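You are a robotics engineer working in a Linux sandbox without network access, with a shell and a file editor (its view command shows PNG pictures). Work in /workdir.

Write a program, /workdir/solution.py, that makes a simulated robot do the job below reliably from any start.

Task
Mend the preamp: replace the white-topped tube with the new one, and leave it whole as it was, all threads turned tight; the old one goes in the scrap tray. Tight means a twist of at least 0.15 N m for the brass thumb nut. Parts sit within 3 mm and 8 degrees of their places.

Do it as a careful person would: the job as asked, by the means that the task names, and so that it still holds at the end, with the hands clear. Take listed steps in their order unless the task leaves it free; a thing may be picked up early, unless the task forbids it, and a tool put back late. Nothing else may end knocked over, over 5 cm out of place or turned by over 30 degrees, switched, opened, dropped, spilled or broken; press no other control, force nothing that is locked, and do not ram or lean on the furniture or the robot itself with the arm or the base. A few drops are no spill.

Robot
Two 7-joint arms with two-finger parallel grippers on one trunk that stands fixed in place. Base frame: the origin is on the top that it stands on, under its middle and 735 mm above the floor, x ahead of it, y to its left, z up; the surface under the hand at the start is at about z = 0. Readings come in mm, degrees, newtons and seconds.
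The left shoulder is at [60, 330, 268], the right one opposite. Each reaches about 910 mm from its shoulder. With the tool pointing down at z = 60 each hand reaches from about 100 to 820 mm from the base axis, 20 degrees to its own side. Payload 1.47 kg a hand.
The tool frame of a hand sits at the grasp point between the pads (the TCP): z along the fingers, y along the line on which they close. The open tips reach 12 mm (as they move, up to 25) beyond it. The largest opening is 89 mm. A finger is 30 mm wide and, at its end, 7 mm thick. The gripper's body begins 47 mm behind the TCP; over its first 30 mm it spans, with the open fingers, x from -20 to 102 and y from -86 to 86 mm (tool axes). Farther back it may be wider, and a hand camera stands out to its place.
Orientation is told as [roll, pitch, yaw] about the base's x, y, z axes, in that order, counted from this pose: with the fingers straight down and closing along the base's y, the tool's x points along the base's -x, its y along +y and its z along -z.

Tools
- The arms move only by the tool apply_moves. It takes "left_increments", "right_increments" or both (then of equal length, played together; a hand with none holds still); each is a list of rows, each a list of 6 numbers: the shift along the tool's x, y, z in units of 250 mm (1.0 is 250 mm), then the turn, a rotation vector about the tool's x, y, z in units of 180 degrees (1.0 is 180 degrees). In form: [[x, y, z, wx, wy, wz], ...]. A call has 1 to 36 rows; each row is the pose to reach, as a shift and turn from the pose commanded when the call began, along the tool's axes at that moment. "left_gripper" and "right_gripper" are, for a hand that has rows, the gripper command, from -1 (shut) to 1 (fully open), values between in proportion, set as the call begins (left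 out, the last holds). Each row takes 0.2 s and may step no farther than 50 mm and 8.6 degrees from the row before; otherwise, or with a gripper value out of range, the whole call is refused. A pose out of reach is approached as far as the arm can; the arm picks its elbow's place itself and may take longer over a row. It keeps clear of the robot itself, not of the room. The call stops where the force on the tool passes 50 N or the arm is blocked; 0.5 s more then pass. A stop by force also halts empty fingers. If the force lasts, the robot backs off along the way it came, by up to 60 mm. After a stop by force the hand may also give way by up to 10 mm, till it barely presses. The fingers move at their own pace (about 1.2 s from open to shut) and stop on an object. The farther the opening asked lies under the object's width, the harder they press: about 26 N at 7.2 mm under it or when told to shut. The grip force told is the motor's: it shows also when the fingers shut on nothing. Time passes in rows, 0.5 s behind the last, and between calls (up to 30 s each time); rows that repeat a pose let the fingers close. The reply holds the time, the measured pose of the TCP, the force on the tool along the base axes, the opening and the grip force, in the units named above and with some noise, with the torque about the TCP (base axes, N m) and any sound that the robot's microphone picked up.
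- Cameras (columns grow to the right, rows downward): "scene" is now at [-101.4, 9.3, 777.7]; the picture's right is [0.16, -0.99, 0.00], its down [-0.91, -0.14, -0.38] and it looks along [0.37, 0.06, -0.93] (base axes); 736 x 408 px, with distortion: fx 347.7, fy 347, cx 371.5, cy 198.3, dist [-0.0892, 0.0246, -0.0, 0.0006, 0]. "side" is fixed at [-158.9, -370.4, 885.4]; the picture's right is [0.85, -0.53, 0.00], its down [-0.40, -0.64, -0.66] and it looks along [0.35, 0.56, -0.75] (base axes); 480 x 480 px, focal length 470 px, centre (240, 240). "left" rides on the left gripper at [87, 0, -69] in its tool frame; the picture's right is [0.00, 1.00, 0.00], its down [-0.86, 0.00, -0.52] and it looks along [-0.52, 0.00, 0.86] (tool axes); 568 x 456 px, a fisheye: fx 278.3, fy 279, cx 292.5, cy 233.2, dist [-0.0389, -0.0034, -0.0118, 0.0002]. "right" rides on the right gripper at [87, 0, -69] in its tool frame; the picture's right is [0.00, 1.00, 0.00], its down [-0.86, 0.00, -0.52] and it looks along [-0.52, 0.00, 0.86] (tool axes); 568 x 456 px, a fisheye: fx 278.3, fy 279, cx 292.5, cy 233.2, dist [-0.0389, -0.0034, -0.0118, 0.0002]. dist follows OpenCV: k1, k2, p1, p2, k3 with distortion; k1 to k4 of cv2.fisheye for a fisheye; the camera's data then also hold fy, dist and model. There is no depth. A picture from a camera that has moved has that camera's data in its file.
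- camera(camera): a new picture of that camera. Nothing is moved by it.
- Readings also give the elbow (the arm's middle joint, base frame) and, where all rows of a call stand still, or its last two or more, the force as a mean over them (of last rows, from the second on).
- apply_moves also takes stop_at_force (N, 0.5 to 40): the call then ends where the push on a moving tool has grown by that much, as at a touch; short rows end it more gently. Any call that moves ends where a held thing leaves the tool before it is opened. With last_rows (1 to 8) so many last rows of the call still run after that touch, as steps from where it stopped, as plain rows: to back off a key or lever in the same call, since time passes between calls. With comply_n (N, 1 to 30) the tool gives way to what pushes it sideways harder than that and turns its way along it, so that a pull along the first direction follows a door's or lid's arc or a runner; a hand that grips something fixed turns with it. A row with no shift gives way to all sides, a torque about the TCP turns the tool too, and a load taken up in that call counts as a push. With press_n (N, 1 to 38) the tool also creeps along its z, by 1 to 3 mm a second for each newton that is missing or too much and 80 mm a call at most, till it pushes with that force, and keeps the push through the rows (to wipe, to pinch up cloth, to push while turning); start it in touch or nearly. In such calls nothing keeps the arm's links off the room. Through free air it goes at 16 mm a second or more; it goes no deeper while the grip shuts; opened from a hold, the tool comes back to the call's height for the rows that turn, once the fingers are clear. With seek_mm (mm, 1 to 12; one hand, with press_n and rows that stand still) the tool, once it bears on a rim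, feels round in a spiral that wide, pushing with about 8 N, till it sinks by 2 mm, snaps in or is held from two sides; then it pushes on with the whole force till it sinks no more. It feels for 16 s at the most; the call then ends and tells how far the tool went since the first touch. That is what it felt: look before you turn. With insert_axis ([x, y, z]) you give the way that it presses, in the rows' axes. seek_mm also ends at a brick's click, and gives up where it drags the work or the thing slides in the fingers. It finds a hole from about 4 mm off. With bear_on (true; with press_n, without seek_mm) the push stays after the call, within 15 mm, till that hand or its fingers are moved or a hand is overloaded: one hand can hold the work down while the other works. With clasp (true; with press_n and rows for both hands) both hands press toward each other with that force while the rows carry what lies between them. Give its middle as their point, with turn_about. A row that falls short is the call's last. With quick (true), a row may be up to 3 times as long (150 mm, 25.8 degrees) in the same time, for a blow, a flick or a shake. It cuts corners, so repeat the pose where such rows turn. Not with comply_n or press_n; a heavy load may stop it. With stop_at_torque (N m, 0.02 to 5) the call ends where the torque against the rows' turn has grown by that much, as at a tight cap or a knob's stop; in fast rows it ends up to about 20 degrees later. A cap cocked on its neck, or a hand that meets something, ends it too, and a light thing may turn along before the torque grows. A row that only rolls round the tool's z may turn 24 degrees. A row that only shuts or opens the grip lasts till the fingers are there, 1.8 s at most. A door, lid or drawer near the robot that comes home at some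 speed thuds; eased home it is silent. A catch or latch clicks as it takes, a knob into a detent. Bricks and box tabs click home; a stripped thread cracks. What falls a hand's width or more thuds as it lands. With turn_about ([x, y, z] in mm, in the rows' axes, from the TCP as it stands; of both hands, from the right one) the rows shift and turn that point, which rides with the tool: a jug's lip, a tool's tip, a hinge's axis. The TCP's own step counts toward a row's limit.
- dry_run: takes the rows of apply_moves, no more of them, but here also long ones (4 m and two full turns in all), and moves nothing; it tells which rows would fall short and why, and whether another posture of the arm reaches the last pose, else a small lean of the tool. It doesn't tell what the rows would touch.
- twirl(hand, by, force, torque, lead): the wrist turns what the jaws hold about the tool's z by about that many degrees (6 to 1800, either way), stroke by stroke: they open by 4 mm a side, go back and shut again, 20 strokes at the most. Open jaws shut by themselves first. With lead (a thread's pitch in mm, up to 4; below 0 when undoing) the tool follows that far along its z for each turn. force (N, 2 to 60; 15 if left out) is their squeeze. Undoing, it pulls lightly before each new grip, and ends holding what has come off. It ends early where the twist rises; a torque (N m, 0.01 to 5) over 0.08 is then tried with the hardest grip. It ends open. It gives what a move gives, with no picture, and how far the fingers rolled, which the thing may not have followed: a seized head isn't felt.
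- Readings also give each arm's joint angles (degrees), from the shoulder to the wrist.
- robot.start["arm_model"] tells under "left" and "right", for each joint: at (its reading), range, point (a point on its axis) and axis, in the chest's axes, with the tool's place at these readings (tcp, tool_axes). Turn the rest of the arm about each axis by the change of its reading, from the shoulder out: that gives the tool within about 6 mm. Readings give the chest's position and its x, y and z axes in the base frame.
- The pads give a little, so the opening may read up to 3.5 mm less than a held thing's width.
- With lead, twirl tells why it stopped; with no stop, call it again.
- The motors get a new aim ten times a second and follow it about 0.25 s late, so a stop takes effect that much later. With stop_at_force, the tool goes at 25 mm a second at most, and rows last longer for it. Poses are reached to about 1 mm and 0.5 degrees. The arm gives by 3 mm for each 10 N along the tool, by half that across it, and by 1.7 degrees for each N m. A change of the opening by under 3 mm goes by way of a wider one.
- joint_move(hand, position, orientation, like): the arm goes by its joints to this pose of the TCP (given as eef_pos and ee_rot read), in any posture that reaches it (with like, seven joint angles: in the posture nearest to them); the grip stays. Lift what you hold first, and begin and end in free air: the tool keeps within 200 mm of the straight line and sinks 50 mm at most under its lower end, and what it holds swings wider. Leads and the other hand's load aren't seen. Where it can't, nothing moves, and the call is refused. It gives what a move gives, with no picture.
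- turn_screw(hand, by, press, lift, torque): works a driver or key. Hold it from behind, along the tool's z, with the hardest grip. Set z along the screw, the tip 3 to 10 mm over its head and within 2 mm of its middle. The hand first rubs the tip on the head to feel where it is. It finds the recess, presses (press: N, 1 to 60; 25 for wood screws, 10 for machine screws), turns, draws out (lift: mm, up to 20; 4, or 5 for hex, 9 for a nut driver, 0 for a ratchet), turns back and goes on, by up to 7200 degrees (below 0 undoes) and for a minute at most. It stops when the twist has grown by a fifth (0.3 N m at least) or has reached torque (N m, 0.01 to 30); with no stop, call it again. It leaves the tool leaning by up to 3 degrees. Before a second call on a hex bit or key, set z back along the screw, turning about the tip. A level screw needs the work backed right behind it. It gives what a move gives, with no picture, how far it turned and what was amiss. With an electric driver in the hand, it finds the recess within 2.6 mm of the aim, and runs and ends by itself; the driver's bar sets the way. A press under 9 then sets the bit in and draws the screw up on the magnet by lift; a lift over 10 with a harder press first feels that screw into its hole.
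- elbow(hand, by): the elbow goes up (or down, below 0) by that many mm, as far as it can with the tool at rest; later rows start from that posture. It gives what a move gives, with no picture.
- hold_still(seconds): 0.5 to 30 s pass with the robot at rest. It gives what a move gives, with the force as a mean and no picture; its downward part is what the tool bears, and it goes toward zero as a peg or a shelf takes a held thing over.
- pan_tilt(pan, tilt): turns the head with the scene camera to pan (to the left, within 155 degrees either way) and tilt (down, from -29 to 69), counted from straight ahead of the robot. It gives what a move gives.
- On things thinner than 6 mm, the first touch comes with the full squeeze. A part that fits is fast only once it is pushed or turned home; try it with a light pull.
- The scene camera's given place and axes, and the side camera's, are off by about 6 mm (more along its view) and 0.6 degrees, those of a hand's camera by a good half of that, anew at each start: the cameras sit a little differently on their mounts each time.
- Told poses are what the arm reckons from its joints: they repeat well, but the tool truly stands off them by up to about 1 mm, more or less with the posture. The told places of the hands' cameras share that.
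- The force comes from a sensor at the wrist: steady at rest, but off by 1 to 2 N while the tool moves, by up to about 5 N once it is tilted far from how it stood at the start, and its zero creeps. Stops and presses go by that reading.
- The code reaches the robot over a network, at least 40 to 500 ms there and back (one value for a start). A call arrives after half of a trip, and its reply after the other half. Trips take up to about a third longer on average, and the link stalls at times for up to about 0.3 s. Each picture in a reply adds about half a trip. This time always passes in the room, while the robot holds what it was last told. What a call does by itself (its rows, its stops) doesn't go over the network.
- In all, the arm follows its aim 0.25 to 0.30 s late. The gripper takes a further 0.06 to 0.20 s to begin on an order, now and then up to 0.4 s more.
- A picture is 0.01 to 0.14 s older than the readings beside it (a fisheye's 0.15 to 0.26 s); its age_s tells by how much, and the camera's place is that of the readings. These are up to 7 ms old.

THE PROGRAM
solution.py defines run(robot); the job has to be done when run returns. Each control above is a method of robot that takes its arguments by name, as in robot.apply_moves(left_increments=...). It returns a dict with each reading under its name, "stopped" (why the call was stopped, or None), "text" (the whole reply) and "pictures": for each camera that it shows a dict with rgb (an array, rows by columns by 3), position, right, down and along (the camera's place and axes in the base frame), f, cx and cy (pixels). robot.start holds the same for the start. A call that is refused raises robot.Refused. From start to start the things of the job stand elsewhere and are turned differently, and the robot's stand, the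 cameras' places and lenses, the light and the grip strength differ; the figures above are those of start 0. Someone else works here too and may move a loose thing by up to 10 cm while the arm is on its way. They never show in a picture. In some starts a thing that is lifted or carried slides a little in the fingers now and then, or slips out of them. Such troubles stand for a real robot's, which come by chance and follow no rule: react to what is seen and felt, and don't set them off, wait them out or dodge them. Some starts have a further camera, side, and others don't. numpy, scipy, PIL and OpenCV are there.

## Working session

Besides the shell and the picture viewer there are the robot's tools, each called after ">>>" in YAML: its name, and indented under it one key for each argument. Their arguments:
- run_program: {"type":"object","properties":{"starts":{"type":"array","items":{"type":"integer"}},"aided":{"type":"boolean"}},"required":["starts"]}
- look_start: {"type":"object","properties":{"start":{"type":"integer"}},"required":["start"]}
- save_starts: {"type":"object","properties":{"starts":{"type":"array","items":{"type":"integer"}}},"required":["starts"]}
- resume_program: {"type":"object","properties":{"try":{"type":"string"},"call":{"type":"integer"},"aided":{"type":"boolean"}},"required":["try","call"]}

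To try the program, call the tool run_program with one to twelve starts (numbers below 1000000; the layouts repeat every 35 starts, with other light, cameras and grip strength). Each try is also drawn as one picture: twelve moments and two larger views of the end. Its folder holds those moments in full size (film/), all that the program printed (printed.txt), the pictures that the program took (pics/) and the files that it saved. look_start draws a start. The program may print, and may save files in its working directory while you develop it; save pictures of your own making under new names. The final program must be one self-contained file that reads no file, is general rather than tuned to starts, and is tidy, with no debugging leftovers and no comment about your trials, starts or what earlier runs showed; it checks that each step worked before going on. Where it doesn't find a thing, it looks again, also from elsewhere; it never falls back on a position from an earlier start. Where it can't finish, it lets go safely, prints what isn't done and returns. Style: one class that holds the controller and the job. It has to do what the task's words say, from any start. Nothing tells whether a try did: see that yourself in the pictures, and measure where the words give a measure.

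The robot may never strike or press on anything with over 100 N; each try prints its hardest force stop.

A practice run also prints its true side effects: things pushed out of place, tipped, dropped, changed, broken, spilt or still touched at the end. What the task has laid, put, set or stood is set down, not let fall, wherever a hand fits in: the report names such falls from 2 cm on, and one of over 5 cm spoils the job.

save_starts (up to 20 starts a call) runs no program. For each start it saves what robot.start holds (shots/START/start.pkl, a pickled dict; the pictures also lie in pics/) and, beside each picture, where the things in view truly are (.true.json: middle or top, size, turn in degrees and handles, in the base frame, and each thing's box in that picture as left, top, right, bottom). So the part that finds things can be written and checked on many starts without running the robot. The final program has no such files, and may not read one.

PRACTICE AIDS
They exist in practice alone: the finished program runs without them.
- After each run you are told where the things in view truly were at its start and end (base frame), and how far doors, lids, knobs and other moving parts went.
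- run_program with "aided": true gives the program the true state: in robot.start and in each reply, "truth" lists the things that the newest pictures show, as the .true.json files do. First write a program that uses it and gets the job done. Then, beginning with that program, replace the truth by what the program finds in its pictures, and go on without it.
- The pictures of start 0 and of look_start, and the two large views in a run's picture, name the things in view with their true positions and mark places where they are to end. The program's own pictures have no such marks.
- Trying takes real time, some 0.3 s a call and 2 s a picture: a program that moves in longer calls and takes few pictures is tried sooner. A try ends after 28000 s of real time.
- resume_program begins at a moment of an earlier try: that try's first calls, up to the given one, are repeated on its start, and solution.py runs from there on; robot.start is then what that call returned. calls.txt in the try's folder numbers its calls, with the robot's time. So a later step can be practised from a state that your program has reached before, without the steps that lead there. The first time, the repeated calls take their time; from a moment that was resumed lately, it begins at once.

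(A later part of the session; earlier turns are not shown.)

```bash
cd /workdir; sed -n 1,420p solution.py
```

```text
"""Mends the preamp: swaps its white-topped tube for the new one and closes it up again.

Lengths are in mm and angles in degrees. A "place" is (x, y, turn) on the table. The preamp's own
axes start in the middle of its cage: u points to its back and v to its left.
"""
import re
from collections import defaultdict
from functools import lru_cache, partial
from heapq import heappop, heappush
from itertools import islice, product, tee
from types import SimpleNamespace as Record

import cv2
import numpy as np
from scipy.optimize import least_squares
from scipy.spatial.transform import Rotation

UP = np.array([0.0, 0.0, 1.0])
HANDS = ("right", "left")

# Heights over the table.
MAT, TRAY_FLOOR, TRAY_RIM, CHASSIS, CAGE_TOP, STUD_TOP = 9, 4, 28, 39, 123, 135
TRANSFORMER_TOP, CAPACITOR_TOP, RING_TOP = 78, 75, 23
# The preamp's parts, in its own axes.
BOARD = (-60, 120), (-240, 240)
TABLE_END = 630  # Furniture stands beyond it, to the left.
BODY = (-45, 105), (-105, 105)
TRANSFORMER = (56, 98), (19, 80)
CAPACITORS = (77, -69, 0), (77, -30, 0)
KNOBS = (-58, -45), (-82, 82)
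RING_STANDS = (-15, 180, 0), (75, 180, 0)
CAGE = (-28, 28), (-83, 83)
TRAY = (-57, 57), (-42, 42)
STUD_V, SOCKET_V = 68, 26
NUTS = {"right nut": -STUD_V, "left nut": STUD_V}
CAGE_HEIGHT, HOLE_RADIUS, THREAD_TURNS, PITCH = 84, 3.3, 6, 1.0
NUT_HEIGHT, NUT_RADIUS, BOSS, BOSS_RADIUS = 13, 12.2, 4, 6.5  # The boss is the narrow underside of a nut.
# A tube, along its axis: pins, brown base, glass, and a dome round DOME.
PINS, BASE, DOME, TUBE_LENGTH, BASE_RADIUS, GLASS_RADIUS = 11, 29.5, 60.3, 74, 14.6, 13.7
FLAT_TILT = 91.7  # from the vertical, of a tube that lies on level ground
# Where parts wait on the free end of the mat, in the board's axes.
WAITING = {"cage": (-15, -204), "new tube": (92, -215), "old tube": (92, -215),
           "left nut": (40, -158), "right nut": (94, -158)}
# A tube or a nut that is laid at this spot, with its top this way, is easy to stand up.
LYING_SPOT, TUBE_WAY, NUT_WAY = (40, -190), 235, 205
# How a nut gets back upright, by the quarter turns that it is off: the hand's lean as it takes the
# nut and its roll from there, after which the nut falls the rest of a quarter turn.
NUT_ROLLS = (), ((30, -65), (-30, 65), (15, -50), (-15, 50), (45, -65), (0, 50)), ((45, -80), (-30, 80))
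# How to get at a nut in a tight spot: the hand's lean, how far beside the nut the fingers go down,
# and the share of its usual room that the hand keeps.
NUT_REACHES = sorted(product((0, 12, -12, 25, -25), (0, 5.5, -5.5, 9, -9, 12, -12), (1, 0.6, 0.3)),
                     key=lambda reach: abs(reach[0]) / 3 + reach[1] ** 2 / 10 - 14 * reach[2])
# The same for a tube: how far the hand may bank round its length, and that share.
TUBE_REACHES = ((0,), 1), ((22, -22), 1), ((0, 22, -22), 0.4)
# How far the TCP is over the underside of what the hand holds from above.
NUT_HOLD, TUBE_HOLD, CAGE_HOLD = 27.5, 65, 83
# What the opening reads with a thing between the fingers.
WIDTHS = {"nut": [(9, 27.5)], "tube": [(23, 33), (68, 77)], "cage": [(52, 60)]}
# The hand's turns against the preamp as a tube goes in (clear of the posts, with the red mark in
# view), and their costs.
FITTING_TURNS = (-52, 0), (45, 3)
# How far back from a point and how high over it the hand is held to look at it, best first.
CLOSE_UP = (90, 100), (40, 120), (140, 115), (90, 160), (0, 160), (-50, 190)
FROM_ABOVE = (20, 85), (0, 120), (-40, 130), (60, 130)
# The hands that look for a lost thing, and the points that they look at, in the board's axes.
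SEARCHES = (("right", (0, 0, 138)), ("left", (0, 0, 138)), ("left", (30, 180, 70)), ("left", (0, 400, 90)),
            ("right", (30, 150, 90)), ("right", (30, -200, 70)), ("right", (-100, 0, 110)))
TIGHT = 0.28  # N m, with a margin over what is asked
# Joint angles of an arm that is out of the way, and of one that is about to work.
PARKED = {"right": (-20, -30, 0, 120, 0, 90, 0), "left": (-168, 25, 0, 95, 0, 60, 0)}
READY = {"right": (45, -10, 0, 105, 0, 85, 0), "left": (-25, -20, 0, 105, 0, 95, 0)}
HAND_CAMERA = np.array([87.0, 0.0, -69.0])
ROW_UNITS = np.array([250, 250, 250, 180, 180, 180])
WIDE_OPEN, HOVER = 89, 70


# ---------------------------------------------------------------------------------- geometry

def unit(v):
    return v / (np.linalg.norm(v, axis=-1, keepdims=True) + 1e-9)


def heading(angle):
    a = np.radians(angle)
    return np.stack([np.cos(a), np.sin(a), np.zeros_like(a)], -1)


def bearing(v):
    return np.degrees(np.arctan2(v[1], v[0]))


def leaning(azimuth, tilt):
    """The direction that leans from the vertical by tilt toward azimuth."""
    t = np.radians(tilt)[..., None]
    return heading(azimuth) * np.sin(t) + UP * np.cos(t)


def wrapped(angle):
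    return (angle + 180) % 360 - 180


def turned(axis, angle):
    return Rotation.from_rotvec(np.asarray(axis) * angle, degrees=True).as_matrix()


def turn_between(a, b):
    """The rotation vector from orientation a to b, in the axes of a."""
    return Rotation.from_matrix(a.T @ b).as_rotvec(degrees=True)


def aligning(a, b):
    """The least rotation that takes direction a to b."""
    return turned(unit(np.cross(a, b)), np.degrees(np.arccos(np.clip(a @ b, -1, 1))))


def downward(yaw):
    """The tool's axes with the fingers straight down."""
    return turned(UP, yaw) @ np.diag([-1.0, 1.0, -1.0])


def grid(*axes):
    return np.stack(np.meshgrid(*axes, indexing="ij"), -1).astype(float)


def placed(place, points):
    """Points given in a thing's own axes, for one place of it or for many."""
    place, points = np.asarray(place, float)[..., None, :], np.asarray(points, float)
    c, s = np.cos(np.radians(place[..., 2])), np.sin(np.radians(place[..., 2]))
    u, v, z = points[..., 0], points[..., 1], points[..., 2]
    return np.stack([place[..., 0] + c * u - s * v, place[..., 1] + s * u + c * v, z + 0 * c], -1)


def rim(shape, z, spacing=10):
    """Points round a rectangle, and their outward normals."""
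    points, normals = [], []
    for k in (0, 1):
        low, high = shape[1 - k]
        for t in np.linspace(low + 5, high - 5, int((high - low) / spacing) + 1):
            for side, sign in zip(shape[k], (-1, 1)):
                points.append((side, t, z) if k == 0 else (t, side, z))
                normals.append((sign, 0, 0) if k == 0 else (0, sign, 0))
    return np.array(points, float), np.array(normals, float)


def block(place, u, v, z, corner=0):
    """An upright box with rounded corners."""
    middle = placed(place, [[np.mean(u), np.mean(v), np.mean(z)]])[0]
    return Record(middle=middle, axes=turned(UP, place[2]), corner=corner, top=z[1],
                  half=np.ptp([u, v, z], axis=1) / 2)


def post(point, radius, z):
    return block((point[0], point[1], 0), (-radius, radius), (-radius, radius), z, radius)


def outside(a, b):
    """The signed distance from a shape, given the distances along two of its axes."""
    return np.hypot(np.maximum(a, 0), np.maximum(b, 0)) + np.minimum(np.maximum(a, b), 0)


def beside(solid, points):
    """The signed distance of points from a solid, as seen from above."""
    d = np.abs((points - solid.middle) @ solid.axes) - solid.half + solid.corner
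    return outside(d[..., 0], d[..., 1]) - solid.corner


def distance(solid, points):
    return outside(beside(solid, points), np.abs(points[..., 2] - solid.middle[2]) - solid.half[2])


def hidden(solids, eye, points):
    """Which points the solids hide from the eye."""
    covered, span = np.zeros(points.shape[:-1], bool), np.vstack([eye, points.reshape(-1, 3)]).T.copy()
    low, high = span.min(1), span.max(1)
    for solid in solids:
        if (np.abs(solid.middle - (low + high) / 2) > (high - low) / 2 + np.abs(solid.axes) @ solid.half).any():
            continue
        start, way = (eye - solid.middle) @ solid.axes, (points - eye) @ solid.axes + 1e-9
        half = solid.half - np.array([0.2, 0.2, 0]) * solid.corner
        a, b = (-half - start) / way, (half - start) / way
        covered |= np.minimum(a, b).max(-1).clip(0) < np.maximum(a, b).min(-1).clip(None, 1)
    return covered


def shell(x, y, z, far_y=None, spacing=7):
    """Points on a box whose width may change from y at z[0] to far_y at z[1]."""
    far_y = far_y or y
    counts = [int(abs(b - a) / spacing) + 2 for a, b in (x, far_y, z)]
    s = grid(*[np.linspace(0, 1, n) for n in counts]).reshape(-1, 3)
    a, b, c = s[((s == 0) | (s == 1)).any(1)].T
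    across = (1 - c) * (y[0] + b * (y[1] - y[0])) + c * (far_y[0] + b * (far_y[1] - far_y[0]))
    return np.c_[x[0] + a * (x[1] - x[0]), across, z[0] + c * (z[1] - z[0])]


def circle(axis, step):
    """Directions all round an axis, or round each of many."""
    a = unit(np.cross(axis, [0.6, 0.8, 0.01]))
    return heading(np.arange(0.0, 360, step))[:, :2] @ np.stack([a, np.cross(axis, a)], -2)


def nut_shape(centre, axis):
    return np.vstack([centre + axis * t * NUT_HEIGHT + NUT_RADIUS * circle(axis, 45) for t in (-0.5, 0.5)])


def tube_shape(centre, axis):
    profile = ((0, 9), (PINS, 15), (BASE, 15), (45, 14), (DOME, 14), (TUBE_LENGTH, 3))
    return np.vstack([centre + axis * (t - TUBE_LENGTH / 2) + r * circle(axis, 45) for t, r in profile])


def chassis_solids(place):
    """The row of knobs, the preamp's body and what is fixed on top of it."""
    return ([block(place, *KNOBS, (MAT, 34)), block(place, *BODY, (MAT, CHASSIS)),
             block(place, *TRANSFORMER, (CHASSIS, TRANSFORMER_TOP))]
            + [post(can, 12, (CHASSIS, CAPACITOR_TOP)) for can in placed(place, CAPACITORS)])


def tube_solid(tube):
    level = np.hypot(*tube.axis[:2])
    length, height = 15 + 22 * level, 15 + 22 * abs(tube.axis[2])
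    return block((*tube.centre[:2], bearing(tube.axis)), (-length, length), (-15, 15),
                 (tube.centre[2] - height, tube.centre[2] + height), 15)


def climb(score, start, span, rounds=5, steps=2):
    """Finds the best of a score over ever finer grids; the score takes many tries at once."""
    best, span = np.array(start, float), np.array(span, float)
    moves = grid(*[np.linspace(-1, 1, 2 * steps + 1) if s else [0] for s in span])
    for _ in range(rounds):
        tries = best + moves.reshape(-1, len(span)) * span
        values = np.concatenate([score(tries[i:i + 4000]) for i in range(0, len(tries), 4000)])
        best, span = tries[np.argmax(values)], span / 2
    return best, values.max()


def peaks(values, count):
    """Flat indices of the highest local peaks of a map."""
    values = values.astype(np.float32)
    top = (values >= cv2.dilate(values, np.ones((7, 7), np.uint8))) & (values > 0)
    return sorted(np.flatnonzero(top), key=lambda i: -values.flat[i])[:count]


# ---------------------------------------------------------------------------------- hand and arm

def pose(position, tool, opening=WIDE_OPEN, cost=0.0):
    """A pose of the hand; where there is a choice, those of low cost come first."""
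    return Record(position=np.array(position, float), tool=tool, opening=opening, cost=cost)


def shifted(goal, step):
    return pose(goal.position + step, goal.tool, goal.opening, goal.cost)


def raised(goal, height):
    return shifted(goal, UP * height)


def between(a, b, share):
    return pose(a.position + (b.position - a.position) * share,
                a.tool @ turned(turn_between(a.tool, b.tool), share))


def tip_reach(opening):
    return float(np.interp(opening, [12, 25, 35, 50, 70, 89], [25, 24.8, 24.2, 22.3, 18.4, 11.8]))


def hand_shape(opening):
    """The hand's convex parts in the tool's axes: (fingers, the rest, what its camera can't see)."""
    tip, pad = tip_reach(opening), opening / 2
    finger = [shell((-15, 15), (pad, pad + 7), (tip, tip - 12)),
              shell((-15, 15), (pad, pad + 13), (tip - 12, tip - 42))]
    knuckle = [shell((-18, 18), (pad, pad + 14), (tip - 42, tip - 72), (pad - 5, pad + 43), 10),
               shell((-18, 18), (pad - 5, pad + 48), (tip - 72, tip - 90), spacing=12)]
    body = [shell((-22, 38), (-52, 52), (-47, -160), spacing=14)]
    behind = [shell((68, 112), (-15, 15), (-66, -106), spacing=12),
              shell((38, 68), (-15, 15), (-85, -130), spacing=15),
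              shell((-58, -22), (-30, 30), (-88, -127), spacing=14)]
    return (finger + [part * [1, -1, 1] for part in finger],
            knuckle + [part * [1, -1, 1] for part in knuckle] + body, behind)


@lru_cache(None)
def hand_points(opening):
    """Points on the hand, and the room that each of them needs."""
    fingers, body, behind = hand_shape(opening)
    fingers, rest = np.vstack(fingers), np.vstack(body + behind)
    return np.vstack([fingers, rest]), np.repeat([2, 7], [len(fingers), len(rest)])


def hand_room(goal, solids, load=None, share=1):
    """How much more than this share of their usual room the hand and its load have at a pose."""
    points, needs = hand_points(round(goal.opening))
    over_table = (goal.position[2] + points @ goal.tool[2] - needs)[needs > 2].min()
    needs = needs * share
    if load is not None:
        points, needs = np.vstack([points, load]), np.r_[needs, np.full(len(load), 6)]
    points = goal.position + points @ goal.tool.T
    near = [solid for solid in solids if beside(solid, goal.position) < 220]
    return min([over_table] + [(distance(solid, points) - needs).min() for solid in near])


def arm_at(model, angles):
    """The arm's joints and its tool's pose at these joint angles."""
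    angles = np.array(angles, float)
    turn, shift, joints, axes = np.eye(3), model.chest, [], []
    steps = turned(model.axis, (angles - model.at)[:, None])
    for point, axis, step in zip(model.point, model.axis, steps):
        joints.append(turn @ point + shift)
        axes.append(turn @ axis)
        turn = turn @ step
        shift = joints[-1] - turn @ point
    arm = pose(turn @ model.tcp + shift, turn @ model.tool_axes.T)
    arm.angles, arm.joints, arm.axes = angles, np.array(joints), np.array(axes)
    return arm


def posture(model, goal):
    """The arm as near to a pose as it gets with its elbow up; "fits" tells if it gets there."""
    upright = np.array([0, 0, 0.02, 0, 0, 0])

    def misses(angles):
        arm = arm_at(model, np.r_[angles, 0])
        return np.r_[arm.position - goal.position, 200 * (arm.tool - goal.tool)[:, 2], upright @ angles]

    def slopes(angles):
        arm = arm_at(model, np.r_[angles, 0])
        motion = np.c_[np.cross(arm.axes, arm.position - arm.joints),
                       200 * np.cross(arm.axes, arm.tool[:, 2])]
        return np.vstack([np.radians(motion[:6]).T, upright])

    low, high = np.array([[-130, -85, -42, 25, -110, 15], [130, 90, 42, 180, 110, 165]])
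    swing = bearing(goal.position - 200 * goal.tool[:, 2] - model.point[0]) * model.axis[0, 2]
    start = np.clip([swing, -10, 0, 110, 0, 80], low + 1, high - 1)
    best = least_squares(misses, start, slopes, (low, high), ftol=1e-3, max_nfev=40)
    arm = arm_at(model, np.r_[best.x, 0])
    roll = turn_between(arm.tool, goal.tool)[2] * np.sign(arm.axes[6] @ arm.tool[:, 2])
    arm = arm_at(model, np.r_[best.x, roll])
    arm.fits = np.linalg.norm(best.fun[:6]) < 1.5 and abs(roll) < 165
    return arm


def arm_room(arm, solids):
    """How much room the forearm and the wrist have."""
    bends = [arm.joints[3], arm.joints[5], arm.position - 247 * arm.tool[:, 2],
             arm.position - 170 * arm.tool[:, 2]]
    spine = np.vstack([np.linspace(a, b, 5)[1:] for a, b in zip(bends, bends[1:])])
    others = [solid for solid in solids if beside(solid, arm.joints[0]) > 0]  # all but its own stand
    return min([spine[:, 2].min() - MAT] + [distance(solid, spine).min() for solid in others]) - 55


def tube_grasps(tube, bank):
    """Ways to take a tube between the fingers, sorted into kinds by how it would sit in the hand."""
    if tube.tilt == 0:
        choices = [(yaw, 53, 45, 0) for yaw in range(0, 360, 15)]
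    else:
        choices = [(bearing(tube.axis) + flip + skew, along, opening, cost + (48 - along) / 7)
                   for flip in (0, 180) for along in (48, 36, 28, 20)
                   for skew, opening, cost in ((0, 54, 0), (0, 42, 2), (0, 36, 5), (12, 46, 5), (-12, 46, 5))]
    kinds, banked = defaultdict(list), turned(tube.axis, bank)
    for yaw, along, opening, cost in choices:
        for lean in (-15, 0, 15) if bank else range(-60, 61, 15):
            tool = banked @ downward(yaw) @ turned((0, 1, 0), lean)
            fingers = tool[:, 2]
            position = tube.centre + tube.axis * (along - TUBE_LENGTH / 2) - 12 * fingers
            grasp = pose(position, tool, opening, cost + (lean / 15) ** 2 / 2 + abs(lean) / 10)
            grasps = kinds[(along, *np.round(tube.axis @ tool, 1)[::2])]
            if tube.tilt <= 65:
                grasps.append(grasp)
                continue
            # The fingers' corners reach only so deep under the middle of a lying tube.
            corner, up = np.abs(tool[2]) @ (15, 25, 12.8), banked[:, 2] / banked[2, 2]
            for depth, extra in ((10.5, 0), (4, 6), (-1.5, 20))[:1 if bank else 3 if abs(lean) <= 15 else 2]:
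                grasps.append(pose(position + up * (corner - depth), tool, opening, grasp.cost + extra))
    return list(kinds.values())


def end_grasps(tube):
    """Ways to take a lying tube by its two ends, for where the fingers have no room beside it."""
    grasps = []
    for side, lean, aside in product((90, -90), (0, 10, -10, 18, -18), (0, 7, -7)):
        tool = downward(bearing(tube.axis) + side) @ turned((0, 1, 0), lean)
        corner = 15 * abs(tool[2, 0]) - aside * tool[2, 0]
        offset = aside, 0, 10.5 - corner - tip_reach(TUBE_LENGTH)
        grasps.append(pose(tube.centre + tool @ offset, tool, WIDE_OPEN, 30 + abs(lean) / 2 + abs(aside)))
    return grasps


def carried(name, points, grasp, righting=np.eye(3), lying=False):
    """A thing in the hand: its outline in the tool's axes, and the tool's axes to put it down with."""
    return Record(name=name, points=(points - grasp.position) @ grasp.tool, resting=righting @ grasp.tool,
                  lying=lying)


def nut_grasps(nut, lean, roll, aside):
    """Ways to put the fingers round a nut, at a lean from which a roll turns it toward upright."""
    way, rim_, faces = bearing(nut.axis), (40, 34, 30), (26, 20)
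    if nut.tilt % 180 == 0:
        choices = [(yaw, rim_, 0) for yaw in range(0, 360, 15)]
    elif roll:
        choices = [(way + 180 * (roll > 0), rim_, 0)]
    else:
        choices = [(way + turn + skew, faces if turn % 180 else rim_, abs(skew))
                   for turn in range(0, 360, 90 if abs(nut.tilt - 90) < 25 else 180) for skew in (0, -16, 16)]
    offset = lean / 4.5, 0, NUT_HEIGHT / 2 - NUT_HOLD - min(abs(lean) / 6, 3.3)
    tools = [(downward(yaw) @ turned((0, 1, 0), lean), -aside * heading(yaw), openings, cost)
             for yaw, openings, cost in choices]
    return [pose(nut.centre + step + tool @ offset, tool, opening, cost + 6 * k)
            for tool, step, openings, cost in tools for k, opening in enumerate(openings)]


def nut_load(name, nut, grasp, roll):
    """A nut in a grasp; unless it is upright after the roll, it is to lie where it can be rolled on."""
    righting, lying = turned(grasp.tool[:, 1], roll), nut.tilt - abs(roll) > 55
    if lying:
        righting = turned(UP, NUT_WAY - bearing(righting @ nut.axis)) @ righting
    return carried(name, nut_shape(nut.centre, nut.axis), grasp, righting, lying)


def tube_load(name, tube, grasp, lying=False):
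    """A tube as it comes to be in a grasp; pads that shut on its sides turn it square to them."""
    across = grasp.tool[:, 1]
```

```bash
cd /workdir; sed -n 420,860p solution.py
```

```text
    across = grasp.tool[:, 1]
    axis = tube.axis if abs(tube.axis @ across) > 0.9 else unit(tube.axis - across * (tube.axis @ across))
    way = bearing(axis)
    righting = (turned(UP, TUBE_WAY - way) @ aligning(axis, leaning(way, FLAT_TILT)) if lying else
                aligning(axis, UP))
    return carried(name, tube_shape(tube.centre, axis), grasp, righting, lying)


# ---------------------------------------------------------------------------------- pictures

def make_view(picture):
    """A picture as three tones (log light, log red over green, log green over blue)."""
    rgb = picture["rgb"].astype(np.float32)
    soft = np.log(cv2.GaussianBlur(rgb, (0, 0), 1.0) + 6)
    light = np.log(cv2.GaussianBlur(rgb, (0, 0), 0.6).mean(2) + 6)
    eye = np.array(picture["position"], float)
    axes = np.array([picture["right"], picture["down"], picture["along"]], float)
    return Record(tones=np.dstack([light, soft[..., 0] - soft[..., 1], soft[..., 1] - soft[..., 2]]),
                  eye=eye, axes=axes, told=(eye, axes), fisheye=picture.get("model") == "fisheye",
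                  focal=np.array([picture["f"], picture.get("fy", picture["f"])], np.float32),
                  middle=np.array([picture["cx"], picture["cy"]], np.float32),
                  dist=[float(k) for k in picture.get("dist", [0] * 5)])


def remount(view, mount):
    """Corrects a hand camera's told place by its shift and turn on the mount."""
    view.eye = view.told[0] + view.tool @ mount[:3]
    view.axes = view.told[1] @ turned(view.tool @ mount[3:], 1).T


def blank_hand(view, hand):
    """Blanks what a hand's camera shows of that hand, and the lens's dark border."""
    blank = np.ones(view.tones.shape[:2], np.uint8)
    cv2.circle(blank, view.middle.astype(int).tolist(), int(view.focal[0] * 1.01), 0, -1)
    fingers, body, _ = hand_shape(hand.opening)
    for part in fingers + body:
        pixels = project(view, hand.position + part @ hand.tool.T)
        cv2.fillConvexPoly(blank, cv2.convexHull(pixels.astype(np.int32)), 1)
    view.tones[cv2.dilate(blank, np.ones((9, 9), np.uint8)) > 0] = np.nan


def project(view, points):
    x, y, z = np.moveaxis(((points - view.eye) @ view.axes.T).astype(np.float32), -1, 0)
    k = view.dist
    if view.fisheye:
        r = np.hypot(x, y) + 1e-6
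        angle = np.minimum(np.arctan2(r, z), 1.3)
        q = angle * angle
        scale = angle * (1 + q * (k[0] + q * (k[1] + q * (k[2] + q * k[3])))) / r
    else:
        z = np.maximum(z, 1)
        q = (x * x + y * y) / (z * z)
        scale = (1 + q * (k[0] + q * (k[1] + q * k[4]))) / z
    return np.stack([x * scale, y * scale], -1) * view.focal + view.middle


def sample(view, points):
    """The tones that the view shows at points; NaN where it doesn't show them."""
    pixels = project(view, points).astype(np.float32)
    flat = pixels.reshape(-1, 2)
    padded = np.pad(flat, ((0, -len(flat) % 512), (0, 0))).reshape(-1, 512, 2)
    tones = cv2.remap(view.tones, padded, None, cv2.INTER_LINEAR, borderValue=(np.nan,) * 3)
    return tones.reshape(-1, 3)[:len(flat)].reshape(pixels.shape[:-1] + (3,))


def lightness(tones):
    return tones[..., 0]


def darkness(tones):
    return -tones[..., 0]


def greyness(tones):
    return -tones[..., 2]


def redness(tones):
    return np.clip((tones[..., 1] - tones[..., 2] - 0.25) / 0.3, 0, 1)


def yellowness(tones):
    return np.clip((tones[..., 2] - tones[..., 1] - 0.3) / 0.35, 0, 1)


def brassiness(tones):
    """Yellow, or the glare that a nut's face throws back."""
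    return np.maximum(yellowness(tones), np.clip((tones[..., 0] - 5.2) / 0.15, 0, 1))


def tint(tones):
    """Reddish above zero and greenish below; wood and grey come out alike."""
    return tones[..., 1] - 0.55 * tones[..., 2]


def brownness(view, tones):
    brown = np.clip((tint(tones) - view.cast) / 0.1, -0.5, 1)
    return brown * (tones[..., 1] < 0.6) * (tones[..., 0] < view.level)


def mean_seen(values, prior):
    """The mean over the last axis of what was seen, drawn toward zero where that is little."""
    return np.nansum(values, -1) / (np.isfinite(values).sum(-1) + prior)


def outline_score(views, places, shape, z, look, gap, solids=(), wall=0):
    """How much more of a look there is just inside a rectangle than outside it, at each place.

    The edges that face the camera count only if a wall's height is given, and then at its foot.
    """
    own, outward = rim(shape, z, max(4 * gap, 6))
    tops = placed(places, own)
    normals, steps = placed(places, own + outward) - tops, []
    for view in views:
        facing = ((view.eye - tops) * normals).sum(-1) > 8
        points = tops - facing[..., None] * UP * wall
        step = look(sample(view, points - gap * normals)) - look(sample(view, points + gap * normals))
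        unseen = hidden(solids, view.eye, points) | facing & (wall == 0)
        steps.append(np.where(unseen, np.nan, np.tanh(step / 0.3)))
    return mean_seen(np.concatenate(steps, -1), len(own) / 4)


def cage_score(views, places, gap, top):
    return outline_score(views, places, CAGE, top, darkness, gap, wall=CAGE_HEIGHT)


def hole_score(views, places, top):
    """How well the stud holes show, bright or dark, in the even top of a cage at each place."""
    holes = placed(places, [[0, STUD_V, top], [0, -STUD_V, top]])[..., None, :]
    ring, terms = heading(np.arange(0, 360, 30.0)), []
    for view in views:
        inner, around = (lightness(sample(view, holes + ring * r)) for r in (2, 4.4))
        level = around.mean(-1, keepdims=True)
        terms.append(np.tanh(np.abs(inner - level) / 0.25) - np.tanh(np.abs(around - level) / 0.25))
    return mean_seen(np.stack(terms, -1).reshape(len(holes), -1), 3)


def fit_cage_top(view, middle, turn, span):
    """The middle of a cage's top within a span of the given one, seen from right above, and its score."""
    (own, outward), ring = rim(CAGE, 0, 6), heading(np.arange(0, 360, 30.0))
    edges = np.vstack([own] + [(0, v, 0) + HOLE_RADIUS * ring for v in NUTS.values()]) @ turned(UP, turn).T
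    normals = np.vstack([outward, ring, ring]) @ turned(UP, turn).T

    def score(gap, middles):
        inner, outer = (sample(view, middles[:, None] + edges + way * normals) for way in (-gap, gap))
        return mean_seen(np.tanh(np.sqrt((inner - outer) ** 2 @ [1, 2, 2]) / 0.4), len(own) / 4)

    middle, value = climb(partial(score, 1.5), middle, span, 2, 8)
    return climb(partial(score, 0.5), middle, np.minimum(span, (2, 3, 7)), 3, 7)[0], value


def preamp_score(views, places, gap, caged, solids):
    body = outline_score(views, places, BODY, CHASSIS, lightness, gap, solids)
    if caged:
        return (body + 2 * cage_score(views, places, gap, CAGE_TOP)) / 3
    return (2 * body + outline_score(views, places, TRANSFORMER, TRANSFORMER_TOP, darkness, gap)) / 3


def fit_place(score, place, span):
    """The place within a span of a given one that scores best, and its score."""
    step = 3 if span[0] < 50 else 5
    tries = place + grid(*[np.arange(-(s // step) * step, s + 1, step) for s in span]).reshape(-1, 3)
    values = np.concatenate([score(tries[i:i + 2000], step) for i in range(0, len(tries), 2000)])
    return climb(lambda places: score(places, 1), tries[values.argmax()], np.array([0.8, 0.8, 0.7]) * step)


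def face_score(views, tops, gap, solids=()):
    """How well a nut's top face shows round each of these points."""
    ring, tops = heading(np.arange(0, 360, 15.0)), tops[:, None]
    terms = []
    for view in views:
        blur = max(gap, np.linalg.norm(view.eye - tops[0]) / 180)
        hub, face, edge, beyond = (sample(view, tops + ring * r)
                                   for r in (2.9, 5.5, NUT_RADIUS - blur, NUT_RADIUS + blur))
        step = 0.7 * (brassiness(edge) - brassiness(beyond)) + lightness(edge - beyond)
        term = (np.tanh(step) + 0.5 * np.tanh(2 * lightness(face - hub))
                + 0.5 * (brassiness(face) + brassiness(edge) - 1.5)) / 1.5
        terms.append(np.where(hidden(solids, view.eye, tops), np.nan, term))
    return mean_seen(np.concatenate(terms, -1), 4)


def fit_nut(views, top, span, solids=()):
    """The middle of a nut's top within a span of a given point, and its score."""
    top, _ = climb(lambda tops: face_score(views, tops, 3, solids), top, span, 1, 6)
    return climb(lambda tops: face_score(views, tops, 0.8, solids), top, np.minimum(span, 2.5), 6)


def nut_score(views, centres, axes, gap, solids=()):
    """How well the outline, the near face and the hole of a nut show in each of these poses."""
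    ring, centre, axis = circle(axes, 15), centres[:, None], axes[:, None]
    top, under = (centre + 11.5 * ring + axis * (NUT_HEIGHT / 2 - drop) for drop in (0, NUT_HEIGHT - BOSS))
    terms = []
    for view in views:
        sight = unit(view.eye - centre)
        facing = (sight * axis).sum(-1, keepdims=True)
        outward = unit(np.cross(np.cross(axis, ring), sight) * np.sign(facing))
        along = unit(axis - facing * sight)
        across = 11.5 * (ring * np.cross(along, sight)).sum(-1, keepdims=True)
        narrow, wide = (np.sqrt((radius ** 2 - across ** 2).clip(0)) for radius in (BOSS_RADIUS, 11.5))
        showing = BOSS * np.sqrt(1 - facing ** 2) - (wide - narrow) * np.abs(facing)
        boss = -along * (narrow > 0) * showing.clip(0)
        edge = np.where((outward * axis).sum(-1, keepdims=True) > 0, top, under + boss)
        inner, outer, body = (brassiness(sample(view, points)) for points in
                              (edge - gap * outward, edge + gap * outward, (edge + centre) / 2))
        rim_, mouth = np.where(facing > 0, top, under), centre + axis * np.sign(facing) * NUT_HEIGHT / 2
        deep, face, beyond = (lightness(sample(view, rim_ + k * gap * outward)) for k in (-1.8, -0.6, 0.8))
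        hole = lightness(sample(view, mouth + 5 * ring) - sample(view, mouth + 1.2 * ring))
        end = np.tanh(3 * np.abs(face - beyond)) - np.tanh(3 * np.abs(face - deep)) + 0.6 * np.tanh(2 * hole)
        term = (inner - outer + 0.5 * (body - 1) + end * (2 * np.abs(facing[..., 0])).clip(0, 1)) / 2
        terms.append(np.where(hidden(solids, view.eye, edge), np.nan, term))
    return mean_seen(np.concatenate(terms, -1), 6)


def nut_colour(views, centre, axis, solids=()):
    """How much of a nut in this pose shows yellow; bright steel has its glare, but not its colour."""
    points = centre + 2 * axis + np.vstack([radius * circle(axis, 30) for radius in (6, 9)])
    return mean_seen(np.concatenate([
        np.where(hidden(solids, view.eye, points), np.nan, yellowness(sample(view, points))) for view in views]), 6)


def tube_evidence(view, centres, axes, gap, solids):
    """Sums and weights for each of a tube's features, for many poses of it."""
    sight = unit(view.eye - centres)
    end_on = (sight * axes).sum(-1)
    side_on = np.sqrt((1 - end_on ** 2).clip(1e-4))
    sight, axis, centre = sight[:, None], axes[:, None], centres[:, None]
    side = unit(np.cross(axis, sight))
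    front = np.cross(side, axis)

    def at(along, radius=0.0, angle=0.0):
        along, angle = np.asarray(along)[..., None], np.radians(angle)[..., None]
        outward = side * np.sin(angle) + front * np.cos(angle)
        return centre + axis * (along - TUBE_LENGTH / 2) + radius * outward

    def edge(points, normals, signed=False):
        across = unit(normals) * gap
        along = np.cross(across, sight)
        d, e = (sample(view, points + way) - sample(view, points - way) for way in (across, along))
        size = [np.sqrt((x * x * np.float32([1, 2, 2])).sum(-1)) for x in (d, e)]
        return np.tanh((lightness(d) if signed else size[0]) / 0.25) - 0.7 * np.tanh(size[1] / 0.25)

    def ripple(points):
        return np.tanh(np.abs(np.diff(lightness(sample(view, points)))) / 0.3)

    flanks, fan, crown = np.repeat([90, -90], 4), np.arange(-75, 76, 25), np.arange(-150, 151, 30)
    outward = np.sign(flanks)[:, None] * side
    bend, round_ = np.radians(fan)[:, None], np.radians(crown)[:, None]
    rising = np.cross(sight, side * np.cos(bend) - front * np.sin(bend))
    ball = np.cross(sight, side) * np.cos(round_) + side * np.sin(round_)
    dome = edge(at(DOME) + GLASS_RADIUS * ball, ball)
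    wall = at(np.repeat([16, 24], 3), BASE_RADIUS, np.tile([-40, 0, 40], 2))
    gaudy = np.abs(sample(view, at([30, 40, 50, 60]))[..., 1] - view.cast - 0.1)
    free = ~hidden(solids, view.eye, at([18, 42, 62])).T
    features = [
        (edge(at(np.tile([33, 40, 47, 54], 2), GLASS_RADIUS, flanks), outward), side_on * free[1]),
        (edge(at(np.tile([13, 18, 23, 28], 2), BASE_RADIUS, flanks), outward), side_on * free[0]),
        (np.where((np.abs(crown) < 100) | (end_on[:, None] > 0.6), dome, np.nan), free[2]),
        (edge(at(BASE, 14.2, fan), rising, True), (2 * side_on).clip(0, 1) * free[0]),
        (edge(at(PINS, BASE_RADIUS, fan), -rising, True), side_on * free[0]),
        (brownness(view, sample(view, wall)), side_on ** 2 * free[0]),
        (ripple(at(62) + 8 * ball), free[2]),
        (ripple(at(5, 10, np.arange(-60, 61, 20))), ((0.6 - end_on) / 0.4).clip(0, 1) * free[0]),
        (-np.clip((gaudy - 0.3) / 0.2, 0, 1), free[1])]
    nearness = (300 / np.linalg.norm(view.eye - centres, axis=-1)).clip(0, 1.5)
    return np.array([[np.nan_to_num(values).mean(-1) * weight * nearness for values, weight in features],
                     [np.isfinite(values).mean(-1) * weight * nearness for values, weight in features]])


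def tube_score(views, centres, axes, gap, solids=()):
    """How well a tube shows in each of these poses."""
    total, weight = sum(tube_evidence(view, centres, axes, gap, solids) for view in views)
    return np.array([1, 1, 1, 1, 0.5, 1, 0.5, 0.5, 2]) @ (total / (weight + 0.6)) / 6.5


def fit_tube(views, tube, span, solids=()):
    """The centre of a tube of known axis within a span of the given one, and its score."""
    def score(gap):
        return lambda centres: tube_score(views, centres, np.tile(tube.axis, (len(centres), 1)), gap, solids)

    centre, _ = climb(score(2), tube.centre, span, 1, 3)
    return climb(score(1), centre, np.minimum(span, 1.5), 4)


def whiteness(views, tube):
    """How bright and even a tube's dome is: high for a white top and low for a mirror one."""
    values = []
    for view in views:
        dome = tube.centre + tube.axis * (DOME + 3 - TUBE_LENGTH / 2)
        spots = grid(*[np.linspace(-6, 6, 7)] * 2).reshape(-1, 2) @ view.axes[:2]
        light = lightness(sample(view, dome + spots))
        values.append(light.mean() - view.level - 2 * light.std())
    return mean_seen(np.array(values), 1e-6)


def mark_bearing(views, tube, solids=()):
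    """The way that the red mark on a standing tube's base faces, or None if it doesn't show."""
    angles = np.arange(0, 360, 1.5)
    outward = heading(angles) @ aligning(UP, tube.axis).T
    along = np.array([15, 18, 21, 24])[:, None, None] - TUBE_LENGTH / 2
    wall = tube.centre + tube.axis * along + BASE_RADIUS * outward
    votes = []
    for view in views:
        facing = outward @ unit(np.cross(np.cross(tube.axis, view.eye - tube.centre), tube.axis))
        red = np.nan_to_num(tint(sample(view, wall)) - view.cast) * ~hidden(solids, view.eye, wall)
        red = red.mean(0) * (facing > 0.25)
        if red.max() > 0.25:
            near = np.abs(wrapped(angles - angles[red.argmax()])) < 25
            share = (red - red.max() / 2).clip(0) * near * facing
            votes.append(unit(share @ heading(angles)) * red.max() * facing[red.argmax()] ** 2)
    return bearing(np.sum(votes, 0)) if votes else None


def caged_preamp(views):
    """The place that looks most like two brass nuts on a dark cage, and how much it does."""
    plane = grid(np.arange(60, 560, 2), np.arange(-300, 600, 2), [CAGE_TOP + NUT_HEIGHT])[:, :, 0]
    radius = np.linalg.norm(grid(np.arange(-22, 23, 2), np.arange(-22, 23, 2)), axis=-1)
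    core, ring = (m / m.sum() for m in (radius <= 10, (radius > 16) & (radius <= 22)))
    total = 0
    for view in views:
        tones = sample(view, plane)
        brass = np.nan_to_num(brassiness(tones))
        dark = np.nan_to_num(np.clip((view.level - 0.1 - lightness(tones)) / 0.3, 0, 1))
        spot = cv2.filter2D(brass, -1, core - ring) * cv2.filter2D(dark, -1, ring)
        total = total + np.sqrt(cv2.dilate(spot.clip(0), np.ones((7, 7), np.uint8)))
    total = cv2.GaussianBlur(total, (0, 0), 2)
    pairs = []
    for turn in range(-90, 90, 2):
        dx, dy, _ = heading(turn + 90.0) * STUD_V / 2
        both = np.minimum(*[cv2.warpAffine(total, np.array([[1, 0, s * dy], [0, 1, s * dx]]),
                                           total.shape[::-1]) for s in (1, -1)])
        pairs.append((np.r_[plane.reshape(-1, 3)[both.argmax(), :2], turn], both.max()))
    return max(pairs, key=lambda pair: pair[1])


def patch(around, reach, spacing, z=0):
    """A square of points round a spot, as far as it lies over the table."""
    low, high = np.maximum(around[:2] - reach, (50, -450)), np.minimum(around[:2] + reach, (520, 750))
    return grid(*[np.arange(a, max(b, a + 1), spacing) for a, b in zip(low, high)], [z])[:, :, 0]


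def free_of(solids, points, room):
    return np.min([distance(solid, points) for solid in solids], 0) > room


def spot_tray(views, around, reach):
    plane = patch(around, reach + 60, 3, TRAY_RIM / 2)
    red = mean_seen(np.stack([redness(sample(view, plane)) for view in views], -1), 0.01)
    red = cv2.morphologyEx(np.uint8(red > 0.45), cv2.MORPH_CLOSE, np.ones((5, 5), np.uint8))
    red = cv2.morphologyEx(red, cv2.MORPH_OPEN, np.ones((5, 5), np.uint8))
    count, labels = cv2.connectedComponents(red)
    fits = []
    for label in range(1, count):
        points = plane[labels == label][:, :2].astype(np.float32)
        middle, _, turn = cv2.minAreaRect(points)
        if 400 < len(points) < 2500:
            fits += [fit_place(lambda places, gap: outline_score(views, places, TRAY, TRAY_RIM, redness, gap + 1),
                               np.r_[middle, turn + quarter], (18, 18, 12)) for quarter in (0, 90)]
    place, score = max(fits, key=lambda fit: fit[1], default=(None, 0))
    if score > 0.3:
        return Record(centre=np.r_[place[:2], TRAY_RIM], score=score, solid=block(place, *TRAY, (0, TRAY_RIM), 10))
    return None


def spot_cage(views, around, reach, turn, floor):
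    fits = []
    for ground in (0, MAT, CHASSIS, CHASSIS + 15):  # At the last it hangs on top of its studs.
        top, span = ground + CAGE_HEIGHT, (min(reach, 330),) * 2 + (min(reach / 4, 45),)
        outline = partial(cage_score, views, top=top)
        place, _ = fit_place(outline, np.r_[around[:2], turn], span)
        place, score = climb(lambda places: outline(places, 1.5) + hole_score(views, places, top),
                             place, (6, 12, 2), 4, 6)
        if floor(np.r_[place[:2], 0]) == min(ground, CHASSIS) and score > (0.65 if ground <= MAT else 0.45):
            fits.append(Record(centre=np.r_[place[:2], top], place=place, score=score,
                               solid=block(place, *CAGE, (ground, top))))
    return max(fits, key=lambda fit: fit.score, default=None)


def spot_nut(views, around, reach, floor, solids):
    """A nut that lies either way up, on its side or leaning."""
    def resting(poses):
        """Centres and axes for rows of x, y, azimuth, tilt and height over the floor."""
        axes = leaning(poses[:, 2], poses[:, 3])
        height = NUT_HEIGHT / 2 * np.abs(axes[:, 2]) + 11.8 * np.hypot(axes[:, 0], axes[:, 1])
        return np.c_[poses[:, :2], floor(poses[:, :3] * [1, 1, 0]) + height + poses[:, 4].clip(0, 7)], axes

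    def score(poses, gap):
        centres, axes = resting(poses)
        return nut_score(views, centres, axes, gap, solids) * free_of(solids, centres, 4)

    def refined(start):
        flat = start[3] % 180 == 0
        span = [3, 3, 0, 0, 3 * (start[3] == 0)] if flat else [3, 3, 20, 20, 0]
        best, value = climb(partial(score, gap=1.5), start, span)
        if not flat and abs(best[3] - 90) > 75:
            return refined(np.r_[best[:2], 0, 180 * (best[3] > 90), 0])
        (centre,), (axis,) = resting(best[None])
        heights = nut_shape(centre, axis)[:, 2]
        return Record(centre=centre, axis=axis, tilt=best[3], score=value + 0.03 * flat,
                      solid=post(centre, 13, (heights.min(), heights.max())))

    plane = patch(around, reach, 2.5)
    plane[..., 2] = floor(plane) + 9
    tones = np.stack([sample(view, plane) for view in views], -2)
    brass = mean_seen(brassiness(tones) + yellowness(tones), 0.5) / 2
    fits = []
    for seed in peaks((cv2.blur(brass, (7, 7)) - 0.15) * free_of(solids, plane, 6), 6):
        x, y = plane.reshape(-1, 3)[seed, :2, None] + np.arange(-6, 7, 3)
        half = np.arange(0, 180, 30)
        for kind in (([0], [0], [0, 5]), ([0], [180], [0]), (half, [90], [0]), (half + 180, [90], [0]),
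                     (2 * half, [30], [0]), (2 * half, [150], [0])):
            poses = grid(x, y, *kind).reshape(-1, 5)
            values = score(poses, 2.5)
            if values.max() > 0.15:
                fits.append(refined(poses[values.argmax()]))
    fits = [fit for fit in fits if fit.score > 0.26 and nut_colour(views, fit.centre, fit.axis, solids) > 0.42]
    return max(fits, key=lambda fit: fit.score, default=None)


def spot_tube(views, around, reach, floor, solids):
    """A tube that stands, leans or lies."""
    def resting(poses):
        """Centres and axes for rows of x, y, azimuth and tilt."""
        axes = leaning(poses[:, 2], poses[:, 3].clip(0, 130))
        centres, level = poses[:, :3] * [1, 1, 0], np.hypot(axes[:, 0], axes[:, 1])
        heights = [floor(centres + along * axes) - along * axes[:, 2] + radius * level
                   for along, radius in ((-TUBE_LENGTH / 2, 5), (BASE - TUBE_LENGTH / 2, BASE_RADIUS))]
        dome = (DOME - TUBE_LENGTH / 2) * axes
        heights.append(floor(centres + dome) - dome[:, 2] + GLASS_RADIUS)
        return centres + UP * np.max(heights, 0)[:, None], axes

    def score(poses, gap):
        centres, axes = resting(poses)
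        return tube_score(views, centres, axes, gap, solids) * free_of(solids, centres, 6)

    def refined(start):
        span = np.array([4, 4, 10, 12]) * [1, 1, start[3] > 0, start[3] > 0]
        best, _ = climb(partial(score, gap=2.2), start, span, 2)
        best, value = climb(partial(score, gap=1.2), best, span * 0.4, 4)
        return refined(best * [1, 1, 0, 0]) if start[3] > 0 and best[3] < 22 else (best, value)

    plane = patch(around, reach, 4)
```

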